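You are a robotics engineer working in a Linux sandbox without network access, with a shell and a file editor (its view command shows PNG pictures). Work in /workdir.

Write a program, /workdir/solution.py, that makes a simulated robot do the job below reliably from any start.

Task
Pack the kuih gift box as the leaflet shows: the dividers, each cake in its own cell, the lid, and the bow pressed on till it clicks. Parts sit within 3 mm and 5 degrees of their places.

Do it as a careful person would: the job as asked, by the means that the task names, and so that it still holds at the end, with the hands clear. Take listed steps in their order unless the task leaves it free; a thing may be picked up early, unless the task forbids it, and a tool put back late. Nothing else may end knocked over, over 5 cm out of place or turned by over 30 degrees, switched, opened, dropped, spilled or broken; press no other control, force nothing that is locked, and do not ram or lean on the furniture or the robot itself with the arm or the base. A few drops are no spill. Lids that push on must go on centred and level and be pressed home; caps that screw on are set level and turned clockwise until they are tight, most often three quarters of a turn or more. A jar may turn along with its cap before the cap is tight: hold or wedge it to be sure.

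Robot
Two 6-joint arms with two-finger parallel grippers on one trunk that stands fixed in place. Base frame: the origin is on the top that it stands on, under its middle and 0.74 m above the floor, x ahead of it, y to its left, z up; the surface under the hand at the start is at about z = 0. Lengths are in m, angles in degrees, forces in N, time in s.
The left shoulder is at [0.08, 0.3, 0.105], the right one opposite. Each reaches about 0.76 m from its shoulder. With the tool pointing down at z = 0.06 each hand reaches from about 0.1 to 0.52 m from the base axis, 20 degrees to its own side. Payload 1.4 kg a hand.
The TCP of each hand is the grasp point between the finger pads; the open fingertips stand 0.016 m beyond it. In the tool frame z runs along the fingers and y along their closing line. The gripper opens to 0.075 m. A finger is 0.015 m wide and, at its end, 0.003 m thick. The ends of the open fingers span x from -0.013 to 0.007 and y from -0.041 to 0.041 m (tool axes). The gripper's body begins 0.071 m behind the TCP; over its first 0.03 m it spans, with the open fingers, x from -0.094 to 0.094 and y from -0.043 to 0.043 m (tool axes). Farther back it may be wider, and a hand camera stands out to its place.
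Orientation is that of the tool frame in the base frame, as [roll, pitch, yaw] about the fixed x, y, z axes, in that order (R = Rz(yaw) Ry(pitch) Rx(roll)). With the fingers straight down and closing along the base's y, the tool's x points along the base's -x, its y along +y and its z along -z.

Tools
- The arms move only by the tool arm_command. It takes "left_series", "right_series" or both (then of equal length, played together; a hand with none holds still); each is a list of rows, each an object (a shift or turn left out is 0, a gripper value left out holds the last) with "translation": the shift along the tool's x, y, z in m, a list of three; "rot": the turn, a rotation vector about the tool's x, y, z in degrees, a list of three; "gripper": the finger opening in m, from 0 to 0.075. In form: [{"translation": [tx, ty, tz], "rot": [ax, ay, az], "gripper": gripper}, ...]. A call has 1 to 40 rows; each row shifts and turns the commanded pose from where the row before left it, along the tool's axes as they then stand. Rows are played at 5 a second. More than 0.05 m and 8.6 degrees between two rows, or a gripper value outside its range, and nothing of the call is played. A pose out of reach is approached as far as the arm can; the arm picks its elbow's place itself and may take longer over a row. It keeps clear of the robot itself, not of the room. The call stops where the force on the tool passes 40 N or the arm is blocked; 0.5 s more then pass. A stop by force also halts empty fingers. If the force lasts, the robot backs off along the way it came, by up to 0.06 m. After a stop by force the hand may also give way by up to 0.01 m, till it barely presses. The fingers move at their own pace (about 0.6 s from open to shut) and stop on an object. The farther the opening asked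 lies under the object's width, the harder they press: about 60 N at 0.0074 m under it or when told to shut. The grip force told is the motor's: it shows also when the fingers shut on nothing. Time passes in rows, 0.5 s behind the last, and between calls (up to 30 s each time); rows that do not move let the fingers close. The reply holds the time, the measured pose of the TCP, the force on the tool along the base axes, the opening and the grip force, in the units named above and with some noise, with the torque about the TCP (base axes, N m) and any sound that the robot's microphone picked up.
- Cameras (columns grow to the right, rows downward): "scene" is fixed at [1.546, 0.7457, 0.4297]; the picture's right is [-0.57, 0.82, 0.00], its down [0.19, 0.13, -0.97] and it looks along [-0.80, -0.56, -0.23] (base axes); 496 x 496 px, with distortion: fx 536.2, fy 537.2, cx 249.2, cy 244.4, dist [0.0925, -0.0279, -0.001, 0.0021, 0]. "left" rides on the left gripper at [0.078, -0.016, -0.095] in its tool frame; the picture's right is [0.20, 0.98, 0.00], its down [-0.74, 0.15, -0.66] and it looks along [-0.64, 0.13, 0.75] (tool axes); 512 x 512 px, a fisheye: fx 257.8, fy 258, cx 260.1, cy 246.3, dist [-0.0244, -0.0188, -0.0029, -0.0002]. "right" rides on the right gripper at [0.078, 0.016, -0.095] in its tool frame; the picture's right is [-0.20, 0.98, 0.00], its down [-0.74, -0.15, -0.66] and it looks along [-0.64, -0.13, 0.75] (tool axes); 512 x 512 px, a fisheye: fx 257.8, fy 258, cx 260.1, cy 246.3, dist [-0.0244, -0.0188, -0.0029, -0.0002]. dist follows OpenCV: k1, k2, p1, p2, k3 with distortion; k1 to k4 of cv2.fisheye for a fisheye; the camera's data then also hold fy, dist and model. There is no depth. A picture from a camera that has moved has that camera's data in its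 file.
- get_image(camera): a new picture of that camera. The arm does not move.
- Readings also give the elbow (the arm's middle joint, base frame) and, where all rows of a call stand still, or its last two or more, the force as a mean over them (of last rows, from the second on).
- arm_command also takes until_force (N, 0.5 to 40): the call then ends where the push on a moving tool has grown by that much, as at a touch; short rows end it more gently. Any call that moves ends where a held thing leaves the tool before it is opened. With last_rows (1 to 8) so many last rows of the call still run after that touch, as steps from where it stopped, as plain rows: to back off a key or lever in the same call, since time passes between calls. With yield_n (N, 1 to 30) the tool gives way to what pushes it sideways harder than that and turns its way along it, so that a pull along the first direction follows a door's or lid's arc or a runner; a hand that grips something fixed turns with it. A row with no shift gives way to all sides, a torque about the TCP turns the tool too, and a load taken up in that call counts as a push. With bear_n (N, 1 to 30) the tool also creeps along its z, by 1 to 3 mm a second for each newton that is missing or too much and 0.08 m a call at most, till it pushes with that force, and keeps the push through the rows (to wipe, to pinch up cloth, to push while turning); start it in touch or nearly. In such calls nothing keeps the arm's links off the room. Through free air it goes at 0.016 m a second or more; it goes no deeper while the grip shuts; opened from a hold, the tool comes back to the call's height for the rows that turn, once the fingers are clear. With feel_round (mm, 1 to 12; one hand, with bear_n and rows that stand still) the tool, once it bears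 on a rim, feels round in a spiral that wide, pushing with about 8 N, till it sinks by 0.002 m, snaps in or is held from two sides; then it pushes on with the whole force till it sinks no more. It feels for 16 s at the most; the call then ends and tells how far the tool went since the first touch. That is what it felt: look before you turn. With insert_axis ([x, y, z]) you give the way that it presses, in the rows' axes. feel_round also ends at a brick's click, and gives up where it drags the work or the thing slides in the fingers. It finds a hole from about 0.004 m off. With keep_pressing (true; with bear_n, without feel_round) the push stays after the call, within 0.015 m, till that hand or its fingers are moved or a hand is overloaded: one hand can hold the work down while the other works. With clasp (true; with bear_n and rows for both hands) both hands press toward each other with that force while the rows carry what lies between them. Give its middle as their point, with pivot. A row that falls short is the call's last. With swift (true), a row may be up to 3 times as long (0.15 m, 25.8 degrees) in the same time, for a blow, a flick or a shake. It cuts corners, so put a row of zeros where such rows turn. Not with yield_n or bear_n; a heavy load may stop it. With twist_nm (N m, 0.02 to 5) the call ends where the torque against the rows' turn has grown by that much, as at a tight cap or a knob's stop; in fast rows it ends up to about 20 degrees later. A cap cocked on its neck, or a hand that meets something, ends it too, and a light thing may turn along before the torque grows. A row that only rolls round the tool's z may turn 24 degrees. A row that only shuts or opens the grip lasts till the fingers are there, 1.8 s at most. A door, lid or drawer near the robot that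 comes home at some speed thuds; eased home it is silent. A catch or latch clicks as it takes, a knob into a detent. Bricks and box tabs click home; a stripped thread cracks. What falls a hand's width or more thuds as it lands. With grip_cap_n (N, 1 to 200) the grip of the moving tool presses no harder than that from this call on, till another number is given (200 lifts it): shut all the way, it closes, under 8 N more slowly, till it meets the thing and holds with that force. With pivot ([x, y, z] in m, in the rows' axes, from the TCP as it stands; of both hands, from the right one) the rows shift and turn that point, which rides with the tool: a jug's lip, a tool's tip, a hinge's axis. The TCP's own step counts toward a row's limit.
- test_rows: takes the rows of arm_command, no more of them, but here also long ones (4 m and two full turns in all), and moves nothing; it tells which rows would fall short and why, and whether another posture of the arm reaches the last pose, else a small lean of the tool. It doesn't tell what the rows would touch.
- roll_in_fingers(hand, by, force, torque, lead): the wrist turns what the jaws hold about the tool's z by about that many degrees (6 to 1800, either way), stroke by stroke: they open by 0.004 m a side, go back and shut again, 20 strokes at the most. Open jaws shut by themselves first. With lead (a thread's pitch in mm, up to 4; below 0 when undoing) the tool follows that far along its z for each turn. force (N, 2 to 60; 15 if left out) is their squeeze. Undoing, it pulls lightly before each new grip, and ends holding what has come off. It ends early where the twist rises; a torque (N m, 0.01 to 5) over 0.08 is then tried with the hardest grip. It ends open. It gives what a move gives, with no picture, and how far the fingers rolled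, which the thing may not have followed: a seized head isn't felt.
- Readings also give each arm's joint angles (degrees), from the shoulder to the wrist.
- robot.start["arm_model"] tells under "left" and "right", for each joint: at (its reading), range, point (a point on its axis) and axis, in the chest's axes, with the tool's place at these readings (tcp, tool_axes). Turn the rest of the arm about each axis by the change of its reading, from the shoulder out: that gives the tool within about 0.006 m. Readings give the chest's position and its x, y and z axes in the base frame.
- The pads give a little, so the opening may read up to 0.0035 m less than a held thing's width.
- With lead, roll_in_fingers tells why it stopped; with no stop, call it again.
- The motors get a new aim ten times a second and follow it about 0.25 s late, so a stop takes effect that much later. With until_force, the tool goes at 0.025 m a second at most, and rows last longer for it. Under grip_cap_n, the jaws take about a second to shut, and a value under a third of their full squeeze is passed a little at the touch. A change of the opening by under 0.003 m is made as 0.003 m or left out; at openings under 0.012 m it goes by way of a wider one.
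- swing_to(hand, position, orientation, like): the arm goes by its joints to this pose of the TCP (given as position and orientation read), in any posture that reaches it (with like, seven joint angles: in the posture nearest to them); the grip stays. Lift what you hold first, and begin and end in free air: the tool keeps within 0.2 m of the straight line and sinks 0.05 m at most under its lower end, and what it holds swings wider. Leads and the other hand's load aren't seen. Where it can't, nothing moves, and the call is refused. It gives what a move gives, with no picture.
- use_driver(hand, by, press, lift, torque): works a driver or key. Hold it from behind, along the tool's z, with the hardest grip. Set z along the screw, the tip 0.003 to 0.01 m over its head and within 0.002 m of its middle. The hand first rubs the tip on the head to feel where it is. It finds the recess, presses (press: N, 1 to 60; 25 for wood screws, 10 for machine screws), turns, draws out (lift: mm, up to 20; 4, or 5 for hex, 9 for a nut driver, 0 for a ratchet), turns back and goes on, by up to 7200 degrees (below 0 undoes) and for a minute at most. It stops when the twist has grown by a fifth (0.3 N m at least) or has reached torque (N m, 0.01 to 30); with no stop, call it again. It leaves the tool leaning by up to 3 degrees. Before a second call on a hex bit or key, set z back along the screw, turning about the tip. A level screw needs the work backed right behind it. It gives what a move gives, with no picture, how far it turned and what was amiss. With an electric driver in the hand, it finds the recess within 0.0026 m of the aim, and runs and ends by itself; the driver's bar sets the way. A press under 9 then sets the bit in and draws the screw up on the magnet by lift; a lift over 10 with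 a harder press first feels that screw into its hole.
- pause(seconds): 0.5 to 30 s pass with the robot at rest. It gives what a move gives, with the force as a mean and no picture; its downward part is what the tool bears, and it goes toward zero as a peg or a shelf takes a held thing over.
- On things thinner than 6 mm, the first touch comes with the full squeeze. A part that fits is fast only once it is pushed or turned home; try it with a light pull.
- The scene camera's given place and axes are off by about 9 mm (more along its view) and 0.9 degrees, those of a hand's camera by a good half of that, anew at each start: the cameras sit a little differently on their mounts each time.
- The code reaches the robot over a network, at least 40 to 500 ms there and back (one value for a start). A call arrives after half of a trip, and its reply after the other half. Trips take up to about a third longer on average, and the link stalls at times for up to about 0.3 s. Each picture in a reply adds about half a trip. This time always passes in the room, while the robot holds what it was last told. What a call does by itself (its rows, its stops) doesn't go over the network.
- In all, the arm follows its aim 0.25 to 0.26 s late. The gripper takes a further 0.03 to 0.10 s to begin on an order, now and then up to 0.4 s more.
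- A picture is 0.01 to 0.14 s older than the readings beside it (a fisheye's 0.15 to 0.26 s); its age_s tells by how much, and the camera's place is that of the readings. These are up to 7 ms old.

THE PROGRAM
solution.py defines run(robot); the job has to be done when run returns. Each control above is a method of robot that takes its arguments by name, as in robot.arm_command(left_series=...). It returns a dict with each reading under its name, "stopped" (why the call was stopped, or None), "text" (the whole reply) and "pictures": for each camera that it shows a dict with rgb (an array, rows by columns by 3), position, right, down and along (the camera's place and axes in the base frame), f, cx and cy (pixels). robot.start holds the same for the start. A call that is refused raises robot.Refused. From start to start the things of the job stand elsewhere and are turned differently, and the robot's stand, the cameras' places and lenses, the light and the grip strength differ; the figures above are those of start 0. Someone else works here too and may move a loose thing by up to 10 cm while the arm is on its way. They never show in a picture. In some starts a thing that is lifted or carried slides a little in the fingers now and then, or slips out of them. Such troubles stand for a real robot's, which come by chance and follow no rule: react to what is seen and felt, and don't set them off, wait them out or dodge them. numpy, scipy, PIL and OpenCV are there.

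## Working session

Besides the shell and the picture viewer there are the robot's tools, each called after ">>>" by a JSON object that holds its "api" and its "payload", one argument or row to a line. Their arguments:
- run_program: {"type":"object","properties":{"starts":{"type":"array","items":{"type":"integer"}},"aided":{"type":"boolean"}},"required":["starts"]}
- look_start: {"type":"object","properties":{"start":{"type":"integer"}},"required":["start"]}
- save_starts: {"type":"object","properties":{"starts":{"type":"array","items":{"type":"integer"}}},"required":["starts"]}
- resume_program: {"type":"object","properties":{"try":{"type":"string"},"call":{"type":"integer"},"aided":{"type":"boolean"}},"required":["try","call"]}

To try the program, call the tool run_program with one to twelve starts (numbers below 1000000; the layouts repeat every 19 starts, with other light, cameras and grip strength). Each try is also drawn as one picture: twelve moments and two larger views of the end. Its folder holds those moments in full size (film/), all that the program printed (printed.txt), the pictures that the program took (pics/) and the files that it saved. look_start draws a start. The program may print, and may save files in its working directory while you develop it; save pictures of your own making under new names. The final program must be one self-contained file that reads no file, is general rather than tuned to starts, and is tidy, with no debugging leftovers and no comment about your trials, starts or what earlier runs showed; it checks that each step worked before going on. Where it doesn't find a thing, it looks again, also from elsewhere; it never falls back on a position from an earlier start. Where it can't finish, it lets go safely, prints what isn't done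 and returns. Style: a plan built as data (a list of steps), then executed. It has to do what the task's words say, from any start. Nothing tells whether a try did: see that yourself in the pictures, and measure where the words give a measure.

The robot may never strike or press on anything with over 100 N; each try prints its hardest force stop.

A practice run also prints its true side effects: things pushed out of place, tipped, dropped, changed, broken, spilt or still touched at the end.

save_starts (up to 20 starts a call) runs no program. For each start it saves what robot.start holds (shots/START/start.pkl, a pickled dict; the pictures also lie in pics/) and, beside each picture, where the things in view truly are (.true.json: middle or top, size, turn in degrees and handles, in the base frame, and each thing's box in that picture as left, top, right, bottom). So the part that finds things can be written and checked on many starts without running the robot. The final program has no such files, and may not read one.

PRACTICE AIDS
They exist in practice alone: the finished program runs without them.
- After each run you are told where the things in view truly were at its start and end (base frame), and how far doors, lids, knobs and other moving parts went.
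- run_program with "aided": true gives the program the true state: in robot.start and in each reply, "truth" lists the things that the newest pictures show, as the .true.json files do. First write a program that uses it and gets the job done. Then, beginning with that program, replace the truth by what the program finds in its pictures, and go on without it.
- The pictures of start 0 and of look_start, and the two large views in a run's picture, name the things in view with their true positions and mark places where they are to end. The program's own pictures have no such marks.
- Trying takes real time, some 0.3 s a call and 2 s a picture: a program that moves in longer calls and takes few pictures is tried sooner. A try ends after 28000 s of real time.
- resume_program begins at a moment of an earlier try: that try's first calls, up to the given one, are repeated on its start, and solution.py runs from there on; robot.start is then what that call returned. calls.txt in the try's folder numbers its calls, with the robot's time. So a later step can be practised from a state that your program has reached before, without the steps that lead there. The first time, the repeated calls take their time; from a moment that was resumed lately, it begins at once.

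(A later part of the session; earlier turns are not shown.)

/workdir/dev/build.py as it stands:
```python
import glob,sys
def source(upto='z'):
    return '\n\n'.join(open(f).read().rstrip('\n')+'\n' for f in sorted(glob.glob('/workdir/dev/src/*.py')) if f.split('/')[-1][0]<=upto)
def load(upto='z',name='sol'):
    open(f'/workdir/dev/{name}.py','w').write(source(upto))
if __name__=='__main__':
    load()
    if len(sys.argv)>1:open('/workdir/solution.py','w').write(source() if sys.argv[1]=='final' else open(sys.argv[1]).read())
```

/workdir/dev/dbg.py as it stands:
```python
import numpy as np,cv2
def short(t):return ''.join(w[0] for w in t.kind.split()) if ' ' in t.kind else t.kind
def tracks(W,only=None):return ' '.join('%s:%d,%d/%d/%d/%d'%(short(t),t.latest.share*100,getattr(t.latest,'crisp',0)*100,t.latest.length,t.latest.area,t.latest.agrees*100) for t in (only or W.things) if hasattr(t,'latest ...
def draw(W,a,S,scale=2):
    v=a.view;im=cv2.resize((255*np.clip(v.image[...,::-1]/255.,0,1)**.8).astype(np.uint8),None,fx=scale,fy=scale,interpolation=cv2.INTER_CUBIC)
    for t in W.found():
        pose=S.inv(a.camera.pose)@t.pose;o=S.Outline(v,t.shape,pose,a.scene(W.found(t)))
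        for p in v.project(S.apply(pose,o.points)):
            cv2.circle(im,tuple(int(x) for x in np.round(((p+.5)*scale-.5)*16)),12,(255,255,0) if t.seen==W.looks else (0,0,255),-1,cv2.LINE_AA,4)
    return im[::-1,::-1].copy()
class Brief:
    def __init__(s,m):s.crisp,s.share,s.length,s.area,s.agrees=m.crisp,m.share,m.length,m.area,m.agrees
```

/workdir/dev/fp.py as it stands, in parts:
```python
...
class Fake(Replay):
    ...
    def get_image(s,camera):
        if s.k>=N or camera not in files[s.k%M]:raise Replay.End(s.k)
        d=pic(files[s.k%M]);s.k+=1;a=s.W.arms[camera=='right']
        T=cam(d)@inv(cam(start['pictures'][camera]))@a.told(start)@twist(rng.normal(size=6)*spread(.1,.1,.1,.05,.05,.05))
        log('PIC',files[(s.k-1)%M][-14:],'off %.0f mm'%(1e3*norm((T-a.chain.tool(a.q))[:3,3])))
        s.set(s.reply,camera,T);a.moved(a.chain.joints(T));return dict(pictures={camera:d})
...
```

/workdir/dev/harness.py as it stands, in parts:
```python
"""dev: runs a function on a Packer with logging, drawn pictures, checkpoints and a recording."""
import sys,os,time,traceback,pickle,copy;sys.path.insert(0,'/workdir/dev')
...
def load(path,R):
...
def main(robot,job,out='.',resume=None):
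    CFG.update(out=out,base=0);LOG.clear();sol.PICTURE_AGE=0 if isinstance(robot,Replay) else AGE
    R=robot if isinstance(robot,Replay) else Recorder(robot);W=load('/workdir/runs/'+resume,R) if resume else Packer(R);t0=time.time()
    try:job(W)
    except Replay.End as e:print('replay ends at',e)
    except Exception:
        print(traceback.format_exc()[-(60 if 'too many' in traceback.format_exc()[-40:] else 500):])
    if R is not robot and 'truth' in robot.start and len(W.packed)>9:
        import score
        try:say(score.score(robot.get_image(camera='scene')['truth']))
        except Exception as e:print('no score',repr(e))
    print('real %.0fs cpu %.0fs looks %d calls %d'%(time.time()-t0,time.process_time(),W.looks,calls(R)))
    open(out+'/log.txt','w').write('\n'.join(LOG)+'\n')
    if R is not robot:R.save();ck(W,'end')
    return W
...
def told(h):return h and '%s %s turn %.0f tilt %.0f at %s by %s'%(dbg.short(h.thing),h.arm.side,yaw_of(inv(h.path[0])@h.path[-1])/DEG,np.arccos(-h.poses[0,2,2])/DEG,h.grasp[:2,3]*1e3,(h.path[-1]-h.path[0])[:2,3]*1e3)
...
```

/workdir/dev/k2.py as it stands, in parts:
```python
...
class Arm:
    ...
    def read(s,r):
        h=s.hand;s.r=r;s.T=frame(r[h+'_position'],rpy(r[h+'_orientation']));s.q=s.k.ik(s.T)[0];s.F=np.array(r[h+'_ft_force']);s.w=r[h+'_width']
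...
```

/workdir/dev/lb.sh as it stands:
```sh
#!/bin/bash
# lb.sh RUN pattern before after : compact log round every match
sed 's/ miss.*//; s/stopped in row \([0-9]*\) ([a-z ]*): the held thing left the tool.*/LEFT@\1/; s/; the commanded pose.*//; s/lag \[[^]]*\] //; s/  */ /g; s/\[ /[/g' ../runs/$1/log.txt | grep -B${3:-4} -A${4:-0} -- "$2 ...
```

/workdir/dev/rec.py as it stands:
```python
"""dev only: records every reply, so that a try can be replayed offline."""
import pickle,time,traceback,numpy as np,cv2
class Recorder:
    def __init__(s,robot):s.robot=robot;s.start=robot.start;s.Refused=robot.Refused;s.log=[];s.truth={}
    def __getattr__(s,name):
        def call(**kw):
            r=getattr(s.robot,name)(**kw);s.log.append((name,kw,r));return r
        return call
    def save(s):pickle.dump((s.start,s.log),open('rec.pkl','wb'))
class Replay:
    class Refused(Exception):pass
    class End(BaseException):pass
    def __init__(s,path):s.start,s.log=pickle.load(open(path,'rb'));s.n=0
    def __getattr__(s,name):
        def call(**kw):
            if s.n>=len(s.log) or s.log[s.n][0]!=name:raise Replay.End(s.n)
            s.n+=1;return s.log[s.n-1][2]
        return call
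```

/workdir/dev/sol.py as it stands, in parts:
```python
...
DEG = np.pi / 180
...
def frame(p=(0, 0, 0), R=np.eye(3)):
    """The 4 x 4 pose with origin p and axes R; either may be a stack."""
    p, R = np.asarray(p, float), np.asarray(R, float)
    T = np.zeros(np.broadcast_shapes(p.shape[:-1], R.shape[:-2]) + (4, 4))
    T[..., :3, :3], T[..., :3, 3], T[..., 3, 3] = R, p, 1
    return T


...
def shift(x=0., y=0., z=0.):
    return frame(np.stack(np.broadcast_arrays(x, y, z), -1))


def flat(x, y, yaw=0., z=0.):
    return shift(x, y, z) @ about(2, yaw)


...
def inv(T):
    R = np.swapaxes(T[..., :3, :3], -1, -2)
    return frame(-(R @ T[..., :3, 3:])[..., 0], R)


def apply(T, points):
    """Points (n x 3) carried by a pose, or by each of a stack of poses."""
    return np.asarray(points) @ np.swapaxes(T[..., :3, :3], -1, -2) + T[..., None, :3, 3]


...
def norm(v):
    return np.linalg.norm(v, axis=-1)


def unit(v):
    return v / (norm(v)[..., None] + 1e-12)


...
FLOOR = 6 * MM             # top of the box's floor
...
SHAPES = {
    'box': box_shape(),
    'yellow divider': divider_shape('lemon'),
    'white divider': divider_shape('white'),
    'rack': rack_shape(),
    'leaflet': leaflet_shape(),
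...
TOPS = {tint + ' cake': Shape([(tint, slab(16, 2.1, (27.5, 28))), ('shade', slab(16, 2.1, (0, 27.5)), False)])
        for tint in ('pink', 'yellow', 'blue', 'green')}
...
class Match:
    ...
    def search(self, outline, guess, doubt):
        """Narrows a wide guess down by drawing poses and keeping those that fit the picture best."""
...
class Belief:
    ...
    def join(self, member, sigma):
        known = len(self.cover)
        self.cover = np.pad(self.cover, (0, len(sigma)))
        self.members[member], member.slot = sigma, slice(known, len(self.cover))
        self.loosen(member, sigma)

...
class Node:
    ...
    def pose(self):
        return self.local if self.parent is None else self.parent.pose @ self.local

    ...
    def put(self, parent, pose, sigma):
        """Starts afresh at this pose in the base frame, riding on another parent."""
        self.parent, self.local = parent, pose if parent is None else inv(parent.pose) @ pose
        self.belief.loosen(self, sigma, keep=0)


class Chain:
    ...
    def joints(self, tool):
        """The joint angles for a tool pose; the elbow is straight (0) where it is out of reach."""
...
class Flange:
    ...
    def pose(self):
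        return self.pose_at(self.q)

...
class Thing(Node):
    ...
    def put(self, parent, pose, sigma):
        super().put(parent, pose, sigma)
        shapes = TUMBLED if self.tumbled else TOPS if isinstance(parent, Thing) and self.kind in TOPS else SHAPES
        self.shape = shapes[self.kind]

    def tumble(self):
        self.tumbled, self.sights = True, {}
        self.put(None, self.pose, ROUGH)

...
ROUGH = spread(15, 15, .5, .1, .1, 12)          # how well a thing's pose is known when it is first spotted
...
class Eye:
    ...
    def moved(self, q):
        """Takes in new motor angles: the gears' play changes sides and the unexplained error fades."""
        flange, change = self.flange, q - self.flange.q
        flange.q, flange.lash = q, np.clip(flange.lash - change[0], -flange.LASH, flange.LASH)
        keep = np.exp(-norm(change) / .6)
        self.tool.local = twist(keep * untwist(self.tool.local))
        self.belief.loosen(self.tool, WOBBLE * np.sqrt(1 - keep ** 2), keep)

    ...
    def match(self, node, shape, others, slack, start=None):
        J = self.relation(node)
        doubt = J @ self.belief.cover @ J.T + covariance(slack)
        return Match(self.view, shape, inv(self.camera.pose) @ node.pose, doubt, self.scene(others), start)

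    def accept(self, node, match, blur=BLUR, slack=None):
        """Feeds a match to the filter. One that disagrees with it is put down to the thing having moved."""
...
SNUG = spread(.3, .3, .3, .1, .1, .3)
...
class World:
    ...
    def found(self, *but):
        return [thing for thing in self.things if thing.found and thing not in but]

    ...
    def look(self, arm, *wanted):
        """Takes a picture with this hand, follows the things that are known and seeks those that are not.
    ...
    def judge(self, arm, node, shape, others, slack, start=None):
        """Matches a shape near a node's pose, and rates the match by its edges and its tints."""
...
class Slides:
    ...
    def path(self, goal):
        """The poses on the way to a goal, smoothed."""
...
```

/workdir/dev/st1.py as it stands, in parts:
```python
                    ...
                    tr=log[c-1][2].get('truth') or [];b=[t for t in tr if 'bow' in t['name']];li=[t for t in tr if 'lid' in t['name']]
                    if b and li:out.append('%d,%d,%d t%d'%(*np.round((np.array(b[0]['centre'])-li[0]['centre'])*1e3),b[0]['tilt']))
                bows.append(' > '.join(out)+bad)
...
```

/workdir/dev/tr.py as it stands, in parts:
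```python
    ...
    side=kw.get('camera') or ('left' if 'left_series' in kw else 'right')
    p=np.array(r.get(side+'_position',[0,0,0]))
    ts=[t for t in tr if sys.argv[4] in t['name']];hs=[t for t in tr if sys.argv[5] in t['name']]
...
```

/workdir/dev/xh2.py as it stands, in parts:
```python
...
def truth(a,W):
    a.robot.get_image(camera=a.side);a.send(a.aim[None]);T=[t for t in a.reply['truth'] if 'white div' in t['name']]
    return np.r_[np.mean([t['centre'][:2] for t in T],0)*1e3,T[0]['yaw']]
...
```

```bash
cd /workdir/dev; df -h /workdir | tail -1; cat > cases6.py <<'E'
"""collects (run, ck, kind, looks) of set_upright episodes"""
import re,glob,os
out=[]
for d in sorted(glob.glob('/workdir/runs/09[01]_*')+glob.glob('/workdir/runs/08[89]_*')):
    if not os.path.exists(d+'/rec.pkl'):continue
    ck=None;cur=None;kind=None
    for l in open(d+'/log.txt'):
        m=re.match(r'CK (\w+)',l)
        if m:ck=m.group(1);cur=None
        m=re.match(r'STEP (?:put in|check) the (\w+) cake',l)
        if m:kind=m.group(1)
        if l.startswith(('SETBACK','RIGHT','WAY')):cur=None
        m=re.match(r'look (\d+) (\w+) (\w+):',l)
        if m and ' | ' in l and 'inhand' not in l:
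            if cur is None:
                cur=[os.path.basename(d),ck,m.group(3),[],prev];out.append(cur)
            cur[3].append(int(m.group(1)))
        if l.startswith(('SETBACK','RIGHT','WAY')):prev=l.split()[0]
for c in out:
    if c[4]=='RIGHT':
        if len(c[3])>2:c[3]=c[3][2:]
        else:continue
    print(c[0],c[1],c[2],','.join(map(str,c[3][:3])))
E
python3 cases6.py > cases6.txt; wc -l cases6.txt; cat cases6.txt | tr '\n' ';'; grep -n "def short" -A3 dbg.py
```

```text
/dev/vda        252G   23G   59G  28% /
93 cases6.txt
090_start133 10 yc 66,67,68;090_start133 10 yc 70,71;090_start133 10 yc 74,75;090_start133 10 yc 77,78,79;090_start133 10 yc 82,83,84;090_start133 10 yc 87,88;090_start134 15 gc 75,76;090_start135 10 yc 63,64;090_start135 10 yc 67,68;090_start135 10 yc 71,72;090_start135 10 yc 75,76,77;090_start135 10 yc 79,80;090_start135 10 yc 83,84,85;090_start135 10 yc 88,89;090_start135 10 yc 92,93;090_start136 11 pc 75,76;090_start136 11 pc 78,79,80;090_start136 11 pc 83,84;090_start136 11 pc 86,87,88;090_start136 11 pc 91,92;090_start136 11 pc 94,95,96;090_start137 10 yc 75,76;090_start137 12 bc 92,93,94;090_start137 14 gc 110,111;090_start137 14 gc 115,116;090_start137 17 pc 138,139;090_start137 17 pc 142,143;090_start137 17 pc 146,147;090_start137 17 pc 150,151;090_start138 11 pc 88,89;090_start138 11 pc 92,93;090_start138 11 pc 96,97;090_start138 11 pc 100,101;090_start138 11 pc 104,105;090_start138 11 pc 108,109,110;090_start138 11 pc 113,114;091_start139 10 yc 57,58,59;091_start139 10 yc 62,63,64;091_start139 10 yc 67,68,69;091_start139 10 yc 72,73,74;091_start139 10 yc 77,78,79;091_start139 10 yc 82,83,84;091_start139 10 yc 87,88,89;091_start139 10 yc 92,93,94;091_start139 10 yc 97,98,99;091_start139 10 yc 102,103,104;091_start139 10 yc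 107,108,109;091_start139 10 yc 112,113,114;091_start139 10 yc 117,118,119;091_start139 10 yc 122,123,124;091_start139 10 yc 127,128,129;091_start139 10 yc 132,133,134;091_start139 10 yc 137,138,139;091_start139 10 yc 142,143,144;091_start139 10 yc 147,148,149;091_start139 10 yc 152,153,154;091_start140 11 pc 55,56,57;091_start140 11 pc 60,61,62;091_start140 11 pc 65,66,67;091_start140 11 pc 69,70,71;091_start140 11 pc 74,75,76;091_start140 11 pc 79,80,81;091_start140 11 pc 84,85,86;091_start141 11 pc 62,63,64;091_start141 12 bc 73,74,75;091_start141 14 gc 91,92,93;091_start141 16 bc 109,110,111;091_start142 10 yc 59,60,61;091_start142 11 pc 72,73,74;091_start142 11 pc 77,78,79;091_start142 11 pc 84,85,86;091_start142 12 bc 96,97,98;091_start142 12 bc 101,102,103;091_start142 12 bc 106,107,108;091_start142 13 rc 118,119,120;091_start142 13 rc 124,125,126;091_start142 13 rc 129,130,131;091_start142 13 rc 133,134,135;091_start142 13 rc 138,139,140;091_start142 13 rc 142,143,144;091_start143 11 pc 72,73,74;091_start143 12 bc 84,85,86;091_start143 12 bc 89,90,91;091_start143 12 bc 94,95,96;091_start143 13 rc 106,107,108;091_start143 13 rc 111,112,113;091_start143 15 gc 128,129,130;091_start143 15 gc 134,135,136;091_start143 15 gc 139,140,141;091_start143 15 gc 144,145,146;091_start144 11 pc 91,92,93;091_start144 11 pc 96,97,98;091_start144 13 rc 114,115,116;2:def short(t):return ''.join(w[0] for w in t.kind.split()) if ' ' in t.kind else t.kind
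3-def tracks(W,only=None):return ' '.join('%s:%d,%d/%d/%d/%d'%(short(t),t.latest.share*100,getattr(t.latest,'crisp',0)*100,t.latest.length,t.latest.area,t.latest.agrees*100) for t in (only or W.things) if hasattr(t,'latest') and t.latest.length>0)
4-def draw(W,a,S,scale=2):
5-    v=a.view;im=cv2.resize((255*np.clip(v.image[...,::-1]/255.,0,1)**.8).astype(np.uint8),None,fx=scale,fy=scale,interpolation=cv2.INTER_CUBIC)
```

```bash
cd /workdir/dev; cat > fall6.py <<'E'
"""fall6.py part/parts [filter]: the tumbled estimate on recorded episodes, against the truth."""
from harness import *
CFG.update(out='/tmp/rp',draw=False)
part,parts=map(int,sys.argv[1].split('/'))
cases=[l.split() for l in open(os.environ.get('CASES','cases6.txt'))]
runs=sorted({c[0] for c in cases});R=None
KIND=dict(yc='yellow',gc='green',pc='pink',bc='blue',rc='red')
def feed(W,side,reply):
    for a in W.arms:
        if a.side+'_position' in reply:a.moved(a.chain.joints(a.told(reply)));a.opening=reply[a.side+'_width']
    arm=W.arms[side=='right'];R.get_image=lambda camera:reply
    if side+'_position' not in reply:
        p=reply['pictures'][side];cam=frame(p['position'],np.array([p['right'],p['down'],p['along']]).T);arm.moved(arm.chain.joints(cam@inv(arm.camera.first[1])))
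    return arm
for run in runs[part::parts]:
    if len(sys.argv)>2 and not any(f in run for f in sys.argv[2:]):continue
    R=None;R=Replay('/workdir/runs/'+run+'/rec.pkl')
    calls_=[(kw['camera'],r) for n,kw,r in R.log if n=='get_image']
    good=[c for i,c in enumerate(calls_) if c[0]!='scene' and not(i+1<len(calls_) and calls_[i+1][0]=='scene' and i+2<len(calls_))]
    for _,k,short,looks in [c for c in cases if c[0]==run]:
        looks=list(map(int,looks.split(',')));W=load('/workdir/runs/%s/ck_%s.pkl'%(run,k),R);t0=time.time()
        try:
            side,reply=good[looks[0]-1];arm=feed(W,side,reply)
            aim=apply(arm.camera.pose,[(0,0,.2)])[0]
            truths=[x for x in reply['truth'] if x['name'].startswith(KIND[short]) and 'cake' in x['name']]
            mine=[t for t in W.things if t.kind==KIND[short]+' cake']
            tr=min(truths,key=lambda x:norm(np.cross(x['centre']-arm.camera.pose[:3,3],unit(arm.camera.pose[:3,3]-apply(arm.pose,[arm.camera.local[:3,3]+[-.25*-1,0,.97]*np.array(-1*-1)*[-1,1,1]])[0]))))
            rest=[x for x in truths if x is not tr]
            cake=max(mine,key=lambda t:min([norm(t.pose[:2,3]-x['centre'][:2]) for x in rest]+[9])) if rest else next((t for t in mine if t.parent is None),mine[0])
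            cake.tumble();cake.put(None,shift(.015,.015,.03)@flat(*tr['centre'][:2],0),ROUGH)
            for n in looks:
                arm=feed(W,*good[n-1]);r=W.look(arm,cake)
            T=cake.pose@shift(z=.014);t=np.arccos(min(T[2,2],1))/DEG
            tt=tr['tilt'];tt=min(tt,180-tt) if short=='pc' else tt
            more=''
            if hasattr(W,'stands'):more=W.stands(cake)
            else:
                level=W.level(cake.kind,T);shape=(TOPS if level==FLOOR and cake.kind in TOPS else SHAPES)[cake.kind];best=None
                for yaw in (0,30,60):
                    W.probe.put(None,flat(*T[:2,3],yaw*DEG,level),ROUGH*[.5,.5,1,1,1,1]);ms=[]
                    for eye in cake.sights:
                        m=W.judge(eye,W.probe,shape,W.found(cake),SNUG);ms.append(m)
                        if m.merit>.7:eye.accept(W.probe,m)
                    if ms and (best is None or sum(m.fit for m in ms)>sum(m.fit for m in best)):best=ms
                more='%s '%('box' if level==FLOOR else 'tray' if level else 'table')+' '.join('%d,%d,%d'%(m.share*100,m.crisp*100,m.agrees*100) for m in best or [])
            print(run[1:3],run[-3:],short,looks[0],'true %.0f'%tt,'got %.0f'%t,'off %.0f'%(1e3*norm(T[:2,3]-tr['centre'][:2])),'BAD' if abs(t-tt)>7+.2*tt else '',more,flush=True)
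        except Exception as e:print(run,looks,repr(e)[:100],flush=True)
E
python3 build.py >/dev/null; (python3 fall6.py 0/2 > /tmp/f0.txt 2>&1 &); timeout 570 python3 fall6.py 1/2 > /tmp/f1.txt 2>&1; cat /tmp/f0.txt /tmp/f1.txt
```

```text
90 133 yc 66 true 90 got 91 off 4  table 61,90,104 44,68,101 40,79,103
90 133 yc 70 true 90 got 91 off 3  table 58,84,103 47,74,103
90 133 yc 74 true 90 got 90 off 2  table 56,89,104 54,68,100
90 133 yc 77 true 90 got 87 off 2  table 59,96,104 49,87,104 20,59,103
90 133 yc 82 true 90 got 89 off 3  table 55,69,102 56,96,104 58,75,103
90 133 yc 87 true 90 got 88 off 2  table 46,76,103 58,72,102
90 135 yc 63 true 90 got 90 off 4  tray 68,85,103 74,96,103
90 135 yc 67 true 90 got 91 off 4  table 100,100,104 73,71,102
090_start135 [71, 72] ValueError('min() iterable argument is empty')
090_start135 [75, 76, 77] ValueError('min() iterable argument is empty')
090_start135 [79, 80] ValueError('min() iterable argument is empty')
090_start135 [83, 84, 85] ValueError('min() iterable argument is empty')
090_start135 [88, 89] ValueError('min() iterable argument is empty')
090_start135 [92, 93] ValueError('min() iterable argument is empty')
90 137 yc 75 true 0 got 1 off 1  tray 77,93,103 82,94,103
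90 137 bc 92 true 0 got 0 off 1  tray 57,89,103 73,95,101 67,92,103
90 137 gc 110 true 0 got 0 off 2  tray 96,95,108 98,96,107
90 137 gc 115 true 0 got 0 off 2  tray 97,99,112 96,98,110
90 137 pc 138 true 90 got 90 off 2  box 52,71,147 55,56,113
90 137 pc 142 true 90 got 90 off 1  box 32,77,94 33,88,97
90 137 pc 146 true 90 got 90 off 2  table 68,97,132 67,93,130
90 137 pc 150 true 0 got 1 off 2  table 85,95,143 81,92,119
90 134 gc 75 true 0 got 0 off 6  tray 97,93,111 96,92,114
90 136 pc 75 true 15 got 15 off 4  tray 87,96,142 84,91,149
90 136 pc 78 true 15 got 15 off 4  tray 90,92,139 19,49,132 62,86,140
90 136 pc 83 true 15 got 15 off 3  tray 59,85,126 26,47,131
90 136 pc 86 true 15 got 28 off 1 BAD tray 58,69,155 18,40,130 34,74,162
90 136 pc 91 true 15 got 31 off 6 BAD tray 52,65,152 57,63,146
90 136 pc 94 true 15 got 16 off 3  tray 75,88,145 24,61,137 21,50,112
90 138 pc 88 true 90 got 90 off 2  box 58,82,108 43,41,107
90 138 pc 92 true 90 got 91 off 2  box 48,57,111 50,92,103
90 138 pc 96 true 90 got 89 off 2  box 62,76,106 66,78,96
90 138 pc 100 true 90 got 91 off 2  box 48,96,96 25,100,85
90 138 pc 104 true 90 got 90 off 1  box 66,87,72 51,72,87
90 138 pc 108 true 90 got 91 off 3  box 69,91,87 9,24,80 28,49,78
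90 138 pc 113 true 90 got 90 off 2  box 59,92,97 56,89,89
91 140 pc 55 true 0 got 20 off 7 BAD box 94,87,181 97,97,181 92,88,181
91 140 pc 60 true 0 got 20 off 2 BAD box 97,94,181 93,90,181 83,80,181
91 140 pc 65 true 1 got 27 off 6 BAD box 96,94,181 86,83,180 89,84,180
91 140 pc 69 true 1 got 20 off 5 BAD box 85,90,181 92,94,181 66,91,177
91 140 pc 74 true 3 got 38 off 6 BAD box 53,71,171 47,53,166 67,75,173
91 140 pc 79 true 3 got 1 off 5  box 55,69,173 14,68,176 29,41,174
91 140 pc 84 true 3 got 24 off 5 BAD box 29,47,163 63,79,169 12,37,139
91 142 yc 59 true 0 got 2 off 6  box 97,97,105 96,92,105 94,92,105
```

```bash
cd /workdir/dev; grep -v "start139\|start133\|start135" cases6.txt > /tmp/c.txt; grep "start139" cases6.txt | head -8 >> /tmp/c.txt; mv /tmp/c.txt cases6.txt; pkill -f fall6.py; cat /tmp/f0.txt | grep "^91"; (python3 fall6.py 0/1 139 141 > /tmp/f0.txt 2>&1 &) ; (python3 fall6.py 0/1 142 143 144 > /tmp/f1.txt 2>&1 &); cat st1.py tr.py; grep -n "Setback" ../runs/091_start144/printed.txt | head -12
```

```text
import sys,pickle,re,glob,os,numpy as np
np.set_printoptions(precision=1,suppress=True,linewidth=150)
tilts=[];
for d in sorted(glob.glob('/workdir/runs/08[0-9]_*')+glob.glob('/workdir/runs/09*')):
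    if not os.path.exists(d+'/rec.pkl') or 'resume=\'' in open(d+'/solution.py').read():continue
    start,log=pickle.load(open(d+'/rec.pkl','rb'));L=open(d+'/log.txt').read().split('\n')
    step='';n=0;looks=0;row=[];bows=[]
    for i,l in enumerate(L):
        if l.startswith('STEP'):step=l;looks=0
        m=re.match(r'\s+(\d+) t',l)
        if m:n=int(m.group(1))
        if l.startswith('look') and 'inhand' in l and ('box:' in l and 'divider' in step or 'lid:' in l and 'bow:' in l):
            nxt=next(x for x in L[i+1:] if not x.startswith(' '))
            if nxt.startswith('look') and 'inhand' in nxt:continue
            j=next(k for k in range(i+1,len(L)) if not L[k].startswith(' '))
            tr=log[n][2].get('truth') or []
            bad='!' if 'SETBACK' in nxt else ''
            if 'divider' in step:
                ts=[t for t in tr if 'divider' in t['name']]
                if ts:t=max(ts,key=lambda t:t['centre'][2]);row.append('%d%s'%(t['tilt'],bad));tilts.append((t['tilt'],bad))
            else:
                # true offset before the descent, and after it
                ks=[int(re.match(r'\s+(\d+)',x).group(1)) for x in L[i+1:j]];zs=[float(re.search(r'p \[\s*\S+\s+\S+\s+([-\d.]+)',x).group(1)) for x in L[i+1:j]]
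                k=int(np.argmin(np.diff([zs[0]]+zs)));out=[]
                for c in (ks[k]-1,ks[k]):
                    tr=log[c-1][2].get('truth') or [];b=[t for t in tr if 'bow' in t['name']];li=[t for t in tr if 'lid' in t['name']]
                    if b and li:out.append('%d,%d,%d t%d'%(*np.round((np.array(b[0]['centre'])-li[0]['centre'])*1e3),b[0]['tilt']))
                bows.append(' > '.join(out)+bad)
    print(d[-12:].replace('_start',':'),' '.join(row),'|',' ; '.join(bows))
"""tr.py RUN c0 c1 name holder : true pose of the moving thing in the holder's axes, call by call."""
import sys,pickle,numpy as np
np.set_printoptions(precision=1,suppress=True)
start,log=pickle.load(open(f'/workdir/runs/{sys.argv[1]}/rec.pkl','rb'))
for n in range(int(sys.argv[2]),int(sys.argv[3])+1):
    name,kw,r=log[n-1];tr=r.get('truth') or []
    side=kw.get('camera') or ('left' if 'left_series' in kw else 'right')
    p=np.array(r.get(side+'_position',[0,0,0]))
    ts=[t for t in tr if sys.argv[4] in t['name']];hs=[t for t in tr if sys.argv[5] in t['name']]
    if ts and hs:
        t=max(ts,key=lambda t:t['centre'][2]);h=hs[0];a=np.radians(h['yaw']);R=np.array([[np.cos(a),np.sin(a),0],[-np.sin(a),np.cos(a),0],[0,0,1]])
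        print(n,name[:3],p*1e3,'rel',R@(np.array(t['centre'])-h['centre'])*1e3,t['yaw']-h['yaw'],t.get('tilt'),'h',h['centre'],h['yaw'])
    else:print(n,name[:3],len(tr))
1:Setback: the white divider is caught on its way down
2:Setback: the white divider is caught on its way down
3:Setback: the white divider is caught on its way down
4:Setback: the white divider is caught on its way down
5:Setback: the white divider is caught on its way down
6:Setback: the white divider is caught on its way down
8:Setback: forced drop
10:Setback: forced drop
11:Setback: there is no way to take the red cake to its place
12:Setback: there is no way to take the red cake to its place
13:Setback: there is no way to take the red cake to its place
14:Setback: there is no way to take the red cake to its place
```

```bash
cd /workdir/dev; W=200 ./lb.sh 091_start144 "caught on its way" 22 12 | head -75
```

```text
look 51 left wd:80,85/184/1629/92 
 169 t306 l 4 p [678.3 63.1 36.5] F [1.2 -1.3 1.4] w17.0 g0.0 
 170 t308 l 3 p [678.6 63.3 33.9] F [-8. 2.6 -0.5] w17.0 g0.0 
 171 t309 l 2 p [679.8 63. 36.4] F [-4.6 1.7 -0.2] w1.9 g55.7 
 172 t311 l 8 p [680.1 63. 84.1] F [-5.6 2.3 -0.6] w1.9 g54.9 
look 52 left wd:76,68/122/991/115 inhand [-9.3 -0. 57.5 -162.6 -0. 77.2]
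 174 t316 l 15 p [514.3 -25.3 114.6] F [8.6 -3.1 1.9] w1.9 g55.1 
 175 t317 l 4 p [516.5 -42.9 87.6] F [0.8 -0. 1.3] w1.9 g54.9 
look 53 left wd:93,93/130/970/180 box:69,89/1600/42229/126 inhand [-9.8 0.1 57.2 162.9 -0. -76.7]
 177 t319 l 2 p [513.9 -37.1 74.4] F [-10.8 5.5 -2.9] w1.9 g54.9 
look 54 left wd:90,91/118/956/180 box:71,83/1540/41085/128 inhand [-9.9 0. 57.1 -162.9 0. 76.6]
 179 t322 l 3 p [515.5 -37.5 74.4] F [-3.5 2.1 -1.2] w1.9 g55.1 
 180 t323 l 3 p [515.5 -37.6 74.4] F [-0.4 0.2 -0.4] w1.9 g54.9 
 181 t324 l 3 p [513.9 -38.5 71.4] F [1. 0. -0.3] w1.9 g55.4 
 182 t325 l 3 p [513.9 -38.3 71.4] F [1.7 -1.1 0.1] w1.9 g55.4 
 183 t327 l 3 p [513.8 -36.8 70.8] F [-2.5 1. -1.3] w1.9 g55.1 
look 55 left wd:80,95/128/957/180 box:66,83/1500/40874/127 inhand [-9.9 0. 57. -162.9 0. 76.5]
 185 t329 l 3 p [515.5 -38.8 76.3] F [-0.1 -0.2 -0.6] w1.9 g54.6 
 186 t330 l 3 p [514.5 -37.9 73.1] F [2.2 -0.6 0.8] w1.9 g54.8 
 187 t332 l 6 p [513.8 -46.3 68.8] F [-11.9 5.9 -2.3] w1.9 g54.9 
 188 t335 l 13 p [515.1 -51.5 54.2] F [-3.8 1.3 0.2] w1.9 g55.2 
 189 t337 l 7 p [515.1 -52.6 50.1] F [-0.7 -0.3 4.1] w1.9 g55.5 
SETBACK the white divider is caught on its way down
 190 t339 l 4 p [515.1 -52.6 50.1] F [0.3 0.1 3.2] w1.9 g55.1 
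 191 t341 l 9 p [514.8 -51.5 98.8] F [6.7 -2.6 2.3] w1.9 g54.6 
WAY white divider left 0.6 tilt 50 at [50.2 0.1 28.8]
 192 t342 l 3 p [512.7 -42.4 79.5] F [5.8 -2.8 1.6] w1.9 g55.0 
look 56 left wd:89,84/118/934/179 box:66,85/1550/43497/127 inhand [-10. 0. 57. -162.9 0. 76.4]
 194 t345 l 5 p [514.3 -35.9 74.1] F [2.8 -0.8 0.6] w1.9 g54.9 
look 57 left wd:79,90/128/993/178 box:69,87/1555/40080/128 inhand [-10. 0. 57. -162.9 0. 76.4]
 196 t348 l 3 p [514.2 -36.6 70.2] F [3.3 -1.3 0.5] w1.9 g55.1 
 197 t349 l 3 p [513.3 -37.1 71. ] F [3.6 -1.6 1.1] w1.9 g55.0 
 198 t350 l 3 p [512.4 -37.3 70.9] F [-3.9 1.9 -0.9] w1.9 g54.5 
 199 t351 l 3 p [514.1 -38.2 71.7] F [-3.2 1.5 -0.9] w1.9 g55.2 
look 58 left wd:79,95/128/971/179 box:69,85/1545/41626/127 inhand [-10. 0. 56.9 -162.9 0.1 76.3]
 201 t354 l 5 p [513.1 -49.2 72.5] F [-1.2 1.4 -0.9] w1.9 g54.8 
 202 t357 l 12 p [514.3 -51.8 54.7] F [-2.4 0.8 0.4] w1.9 g54.8 
SETBACK the white divider is caught on its way down
 203 t358 l 4 p [514.4 -51.7 54.8] F [-1.4 0.7 0.3] w1.9 g55.2 
 204 t361 l 8 p [514.4 -51.7 106.3] F [-4.6 1.9 -1.8] w1.9 g55.1 
WAY white divider left 0.7 tilt 50 at [50.2 0.1 28.7]
 205 t362 l 3 p [514.2 -44.4 81.4] F [8.1 -3.5 1.4] w1.9 g55.5 
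look 59 left wd:97,93/116/938/179 box:70,86/1610/44452/125 inhand [-12.3 0.3 55.1 -164.3 0.3 73.5]
 207 t365 l 5 p [513.8 -38. 76.2] F [-3.2 2. -1.7] w1.9 g54.8 
look 60 left wd:81,93/124/974/179 box:58,87/1705/40625/126 inhand [-12.1 0.2 54.8 -164.1 0.4 73.5]
 209 t367 l 3 p [514.8 -40.1 74.3] F [0.9 0.6 1.6] w1.9 g55.1 
 210 t368 l 3 p [513.5 -39.5 69.6] F [0.3 0.3 -0.1] w1.9 g55.3 
look 61 left wd:83,86/120/970/178 box:66,87/1570/42380/126 inhand [-11.8 0.1 54.5 -164. 0.4 73.6]
 212 t371 l 6 p [513.2 -48.2 72.6] F [-2.9 3.4 -0.4] w1.9 g55.0 
 213 t374 l 11 p [514.5 -53.5 56.8] F [-11.8 4.3 -1.9] w1.9 g54.9 
SETBACK the white divider is caught on its way down
 214 t376 l 4 p [514.4 -53.5 57.3] F [-2.7 1.2 0.2] w1.9 g55.2 
 215 t378 l 8 p [514.2 -52.9 108.8] F [-5.4 1.9 -2.6] w1.9 g55.0 
WAY white divider left 0.9 tilt 48 at [48.6 0.1 27.4]
 216 t379 l 3 p [513.8 -45.6 80.2] F [5.5 -2.7 0.6] w1.9 g55.3 
look 62 left wd:90,86/118/958/179 box:71,89/1610/44963/125 inhand [-11.7 0.1 54.2 -164. 0.5 73.6]
 218 t382 l 5 p [514.8 -38.9 78. ] F [-1.6 0.8 0. ] w1.9 g55.2 
look 63 left wd:89,89/118/953/179 box:52,90/1950/40094/126 inhand [-11.5 0. 53.8 -163.9 0.5 73.6]
 220 t384 l 3 p [513.6 -41.5 70.7] F [4.1 -0.8 1. ] w1.9 g55.1 
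 221 t386 l 3 p [512.8 -40.6 70.7] F [-3.4 1.3 -1.5] w1.9 g54.7 
 222 t387 l 3 p [514.9 -41.2 70.3] F [4.1 -1.9 0.2] w1.9 g54.7 
 223 t388 l 3 p [514. -40.1 70.3] F [4.5 -2.3 0.5] w1.9 g54.9 
look 64 left wd:78,93/126/976/179 box:68,89/1555/43120/126 inhand [-11.3 0. 53.6 -163.9 0.5 73.7]
 225 t391 l 6 p [515.1 -49.2 72.8] F [-3.4 1.9 -0.5] w1.9 g55.1 
 226 t394 l 11 p [516. -54.4 58.1] F [-9.7 3.4 -0.1] w1.9 g55.0 
SETBACK the white divider is caught on its way down
 227 t395 l 4 p [516.1 -54.3 58.4] F [-0.6 0.4 0.7] w1.9 g55.4 
 228 t398 l 8 p [515.8 -54.5 111. ] F [7.5 -4.6 2.2] w1.9 g54.8 
WAY white divider left 1.0 tilt 48 at [47.6 0. 27.1]
 229 t399 l 3 p [513.8 -45.7 84.8] F [1.4 -1.1 -0.8] w1.9 g55.3 
look 65 left wd:94,87/116/958/179 box:54,90/2015/43200/126 inhand [-11.1 0. 53.3 -163.9 0.6 73.8]
 231 t402 l 5 p [515.5 -40.1 75.8] F [3.5 -1.3 1.3] w1.9 g54.9 
look 66 left wd:80,90/126/959/179 box:63,91/1660/41012/126 inhand [-11. 0. 52.9 -163.9 0.6 73.8]
 233 t404 l 3 p [515.5 -41.2 73.5] F [-0.9 0.5 0.8] w1.9 g54.9 
 234 t405 l 3 p [515.1 -41.5 70.3] F [-3.5 2.2 -1.1] w1.9 g54.8 
```

```bash
cd /workdir/dev; grep -h -B7 "SETBACK the bow is caught" ../runs/091_start143/log.txt ../runs/089_start117/log.txt ../runs/08[0-8]*/log.txt | grep -v "^look\|^--" | sed 's/  */ /g; s/\[ /[/g; s/ w[0-9.]* g[0-9.]*//' | cut -c1-130 | head -64
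```

```text
 623 t1592 r 3 p [431.5 106.8 90.3] lag [0.1 -0.1 2.1] F [2.9 2.9 1.7] miss [0.6 -0.2 0.8] 0.2
 624 t1593 r 3 p [432.5 105.8 89.4] lag [0.3 -0.2 3. ] F [2.2 3.2 1.2] miss [0.5 -0.1 -0.1] 0.1
 626 t1596 r 3 p [433. 106.2 88.1] lag [0.2 -0.5 1.4] F [2.7 3.3 1.4] miss [0.5 0.3 1.4] 0.1
 627 t1597 r 3 p [432.2 105.7 85.7] lag [0.7 0.1 3.8] F [3. 3.5 0.8] miss [-0.3 -0.1 -1. ] 0.1
 628 t1599 r 6 p [433.2 106.7 82. ] lag [-1. -0.1 -5.8] F [-2.6 -3. 1.4] miss [0.8 0.7 8.5] 0.8
SETBACK the bow is caught on its way down
 656 t1653 r 3 p [433.4 104.5 87.5] lag [0.9 -0.5 0.6] F [-1.9 -1.3 -0.7] miss [-0.4 -0.3 -1.8] 0.1
 658 t1656 r 3 p [434.3 105.2 87.9] lag [1. 0.6 -3.6] F [-3.4 -3.7 -1.2] miss [-0.7 0.6 1.5] 0.1
 659 t1657 r 3 p [433.1 106.4 87.3] lag [-0.4 0.6 -4.6] F [-1. -1.1 0.6] miss [-1. 0.9 0.9] 0.4
 660 t1658 r 3 p [433.4 105.8 85.6] lag [-0. 0.6 -2.9] F [-3. -2.8 -1.6] miss [-0.1 -0.2 -0.9] 0.2
 661 t1659 r 3 p [434.3 105.3 85.9] lag [-0.2 0.5 2. ] F [-2. -1.5 -1.5] miss [0.4 -0.3 -0.6] 0.3
 662 t1661 r 5 p [435.4 107.4 81.4] lag [-2. -0.7 -5.3] F [3.1 3.1 2.5] miss [1.2 1.9 8.2] 0.9
SETBACK the bow is caught on its way down
 690 t1715 r 3 p [430.4 105.4 86.3] lag [1.1 -0.1 2.4] F [3.3 4.2 0.9] miss [0.2 -0.6 -1.3] 0.1
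 691 t1716 r 3 p [430.9 104.9 89.9] lag [0.3 -0.2 -0.8] F [-2.5 -2.9 -1.4] miss [-0.5 -0. 2.3] 0.2
 692 t1717 r 3 p [429.9 107. 87.1] lag [-1. 0.5 -0.6] F [0.8 0.5 0.6] miss [-0.3 1.1 -0.4] 0.2
 693 t1718 r 3 p [429.6 106.4 87.7] lag [0. -0.2 -0.2] F [-2.2 -2.4 -1.3] miss [0.5 -0.6 0.1] 0.1
 694 t1720 r 3 p [430.9 105.1 88.5] lag [0.6 -0.6 -3.2] F [-1.7 -1.9 -0.6] miss [0.7 -0.9 0.8] 0.3
 695 t1721 r 6 p [432.5 108.7 81.8] lag [-2.4 -2.2 -7.7] F [-1.3 -3.1 1.5] miss [1.2 3.5 7.4] 1.1
SETBACK the bow is caught on its way down
 726 t1780 r 3 p [433.4 104.8 91.8] lag [-0. -1.4 -1.4] F [2.4 2.6 1.3] miss [0.8 1.1 2.5] 0.5
 727 t1781 r 3 p [433.8 104.5 91.7] lag [-0.5 -1. 0.4] F [-0.2 -0.4 -0.1] miss [0.5 1.4 2.4] 0.3
 728 t1782 r 3 p [433.1 103.7 88.3] lag [-0.3 0.2 3.9] F [3.7 4. 1.4] miss [-0. 0.5 -1.1] 0.1
 729 t1784 r 3 p [431.5 103.7 87.2] lag [-0.9 0.7 4.5] F [2.7 3.5 0.8] miss [-0.7 -0.3 -2.2] 0.4
 730 t1785 r 3 p [432.1 103.4 88.5] lag [-0.1 0.4 4.5] F [-1.5 -1.3 -2.5] miss [0.1 -0.8 -0.9] 0.2
 731 t1786 r 6 p [434.3 105.6 84.5] lag [-1.5 -1.5 -5.7] F [1.1 0.8 1.8] miss [1.2 2.2 8.3] 0.8
SETBACK the bow is caught on its way down
 476 t945 r 3 p [280.6 154.5 91.9] lag [-0.4 -0.5 2.1] F [-1.3 -2.4 -1.5] miss [-0.2 -0.6 -0.1] 0.3
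 477 t946 r 3 p [280.4 155.3 91.8] lag [-0.4 0.5 2.8] F [0.1 0.4 -0.1] miss [-0.2 0.2 -0.2] 0.2
 479 t949 r 3 p [280.5 156.2 89.8] lag [-0.3 -0.3 -1.3] F [-1.7 -3.1 -0.9] miss [0.4 0.6 1.1] 0.2
 480 t951 r 3 p [280.5 156.2 89.9] lag [0.3 -0.7 -1.4] F [0.7 1.6 -0.1] miss [0.5 0.6 1.2] 0.2
 481 t952 r 3 p [280.6 155.6 88.2] lag [1.3 -0.5 0.5] F [1.4 2.9 1.2] miss [-0.2 0.3 -0.6] 0.2
 482 t954 r 5 p [280.9 156.8 83.2] lag [0. -1. -4.9] F [2. 2.8 3.3] miss [0.8 1.1 7.4] 1.0
SETBACK the bow is caught on its way down
 505 t1003 r 5 p [282.2 154.3 96. ] lag [-2.1 2.1 2.6] F [4.7 9.5 2.8] miss [1.6 -1.5 -0.1] 0.3
 507 t1006 r 3 p [280.5 156.7 94.4] lag [-0.3 1.7 -4.2] F [-1. -3. 0.3] miss [-0.3 -0. 2.3] 0.2
 508 t1007 r 3 p [280.8 157. 91.6] lag [-0.4 0.6 -2.4] F [-1.6 -3.5 -1.1] miss [0.2 0.2 -0.5] 0.1
 510 t1010 r 3 p [280.9 156.6 89.7] lag [-0.1 0.4 -1.8] F [1.5 3.7 1.8] miss [0.6 -0.4 0.6] 0.2
 511 t1011 r 5 p [280.5 157. 84.8] lag [0.4 0.2 -6.3] F [1.3 1.2 2.6] miss [0.2 -0. 8.8] 0.8
SETBACK the bow is caught on its way down
 471 t856 l 3 p [379.2 288. 89.6] lag [-0.5 -0.5 -1.1] F [0.6 -0.5 2. ] miss [0.5 0.5 -0.3] 0.2
 472 t857 l 3 p [378.1 288.7 87.2] lag [0.4 -0.1 1.5] F [-2.6 -0.1 -1.7] miss [-0.6 0.3 -2.5] 0.5
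 473 t858 l 3 p [379.2 288.9 88.4] lag [-0.1 0.1 3.9] F [1. 0.3 -1.1] miss [0.5 -0.4 -1.4] 0.3
 474 t860 l 3 p [379.1 287.8 91.4] lag [-0.9 -0.8 0.4] F [2.5 -0.1 0.6] miss [0.5 0. 1.5] 0.3
 475 t861 l 3 p [378.7 288.2 89.7] lag [-1.4 0.7 -2.1] F [-0.3 -0.4 1. ] miss [0. 0.2 -0.2] 0.1
 476 t863 l 6 p [383.3 288.2 83. ] lag [-4.8 1.4 -8.2] F [0.7 0.1 2.9] miss [4.7 -0.2 5.9] 1.1
SETBACK the bow is caught on its way down
```

```bash
cd /workdir/dev; cat > st3.py <<'E'
import re,glob,numpy as np
np.set_printoptions(precision=1,suppress=True,linewidth=150)
rows={'bow':[],'lid':[]}
for d in sorted(glob.glob('/workdir/runs/0[89]*')+glob.glob('/workdir/runs/07[3-9]*')):
    try:L=open(d+'/log.txt').read().split('\n')
    except:continue
    step=''
    for i,l in enumerate(L):
        if l.startswith('STEP'):step=l
        m=re.search(r'miss \[(.*?)\] ([\d.]+)',l)
        if m and 'press the' in step and re.search(r' [lr] [567] p',l) and i+1<len(L) and (('miss' not in L[i+1] and re.search(r' [lr] 3 p',L[i+1])) or 'caught' in L[i+1]):
            p=re.search(r'miss \[(.*?)\]',L[i-1] if 'miss' in L[i-1] else L[i-2])
            rows['bow' if 'bow' in step else 'lid'].append((*map(float,m.group(1).split()),'caught' in L[i+1],*(map(float,p.group(1).split()) if p else (0,0,0))))
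for k,r in rows.items():
    r=np.array(r);ok=r[r[:,3]==0];print(k,len(r),len(r)-len(ok),'lat',np.percentile(np.hypot(*ok[:,:2].T),[25,50,75,90,100]),'z',np.percentile(ok[:,2],[10,50,90]),'before',np.percentile(np.hypot(*ok[:,4:6].T),[25,50,75,90,100]))
E
python3 st3.py; cat /tmp/f0.txt /tmp/f1.txt
```

```text
bow 47 12 lat [0.5 0.7 1.1 1.4 5.3] z [-1.1  0.5  2.3] before [0.3 0.5 0.7 1.  1.6]
lid 23 0 lat [0.6 0.8 1.1 1.4 1.6] z [-1.5  0.1  1.9] before [0.3 0.6 0.9 1.  1.1]
91 139 yc 57 true 90 got 90 off 3  tray 72,80,102 69,91,102 65,90,103
91 142 yc 59 true 0 got 2 off 6  box 97,97,105 96,92,105 94,92,105
```

```bash
cd /workdir/dev; sleep 400; cat /tmp/f0.txt /tmp/f1.txt; ps aux | grep fall6 | head -3; free -m
```

```text
91 139 yc 57 true 90 got 90 off 3  tray 72,80,102 69,91,102 65,90,103
91 139 yc 62 true 90 got 90 off 2  tray 61,70,97 67,84,102 68,75,99
091_start139 [67, 68, 69] ValueError('min() iterable argument is empty')
91 139 yc 72 true 90 got 91 off 3  table 97,97,104 77,81,104 100,98,104
91 139 yc 77 true 90 got 91 off 3  table 77,82,104 100,100,104 95,97,104
91 139 yc 82 true 90 got 91 off 3  table 98,97,104 100,98,104 88,94,103
91 139 yc 87 true 90 got 90 off 3  table 100,100,104 100,98,104 98,98,104
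91 139 yc 92 true 90 got 90 off 4  table 100,100,104 100,100,104 98,100,104
91 141 pc 62 true 0 got 1 off 2  tray 94,100,150 100,100,159 87,100,153
91 141 bc 73 true 0 got 1 off 2  tray 96,100,108 89,98,108 99,98,108
91 141 gc 91 true 0 got 3 off 9  tray 96,96,111 97,96,112 97,95,111
91 141 bc 109 true 0 got 1 off 2  tray 92,98,107 98,98,106 98,97,107
91 142 yc 59 true 0 got 2 off 6  box 97,97,105 96,92,105 94,92,105
91 142 pc 72 true 90 got 90 off 6  box 77,73,120 70,68,123 78,75,119
91 142 pc 77 true 90 got 90 off 6  box 77,100,132 73,69,106
91 142 pc 84 true 0 got 1 off 6  table 79,97,123 79,94,122 81,98,134
91 142 bc 96 true 90 got 91 off 5  box 60,81,93 64,64,95 45,44,95
91 142 bc 101 true 90 got 89 off 5  box 83,85,97 63,75,103 74,82,97
91 142 bc 106 true 0 got 1 off 5  table 88,94,105 98,98,110 92,93,108
91 142 rc 118 true 159 got 158 off 5  box 15,48,40 4,37,20
91 142 rc 124 true 159 got 158 off 19  box 4,35,29 8,56,25
91 142 rc 129 true 159 got 0 off 21 BAD box 
91 142 rc 133 true 159 got 0 off 21 BAD box 
91 142 rc 138 true 159 got 0 off 21 BAD box 
91 142 rc 142 true 159 got 0 off 21 BAD box 
91 143 pc 72 true 0 got 1 off 3  tray 97,100,145 97,100,138 97,100,133
91 143 bc 84 true 58 got 58 off 2  table 25,38,91 27,45,96 28,29,93
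91 143 bc 89 true 0 got 171 off 3 BAD table 72,90,105 67,87,104 60,92,104
91 143 bc 94 true 0 got 1 off 3  table 85,96,105 90,97,106 89,96,105
91 143 rc 106 true 37 got 29 off 5  table 63,67,116 17,37,103 69,77,117
91 143 rc 111 true 0 got 1 off 4  table 89,90,112 79,83,112 79,90,112
91 143 gc 128 true 0 got 0 off 3  tray 98,98,109 99,99,111 95,96,108
agent    21628  0.0  0.0   4320  2644 ?        S    22:59   0:00 grep fall6
               total        used        free      shared  buff/cache   available
Mem:            3984        1659        2266          13         327        2324
Swap:              0           0           0
```

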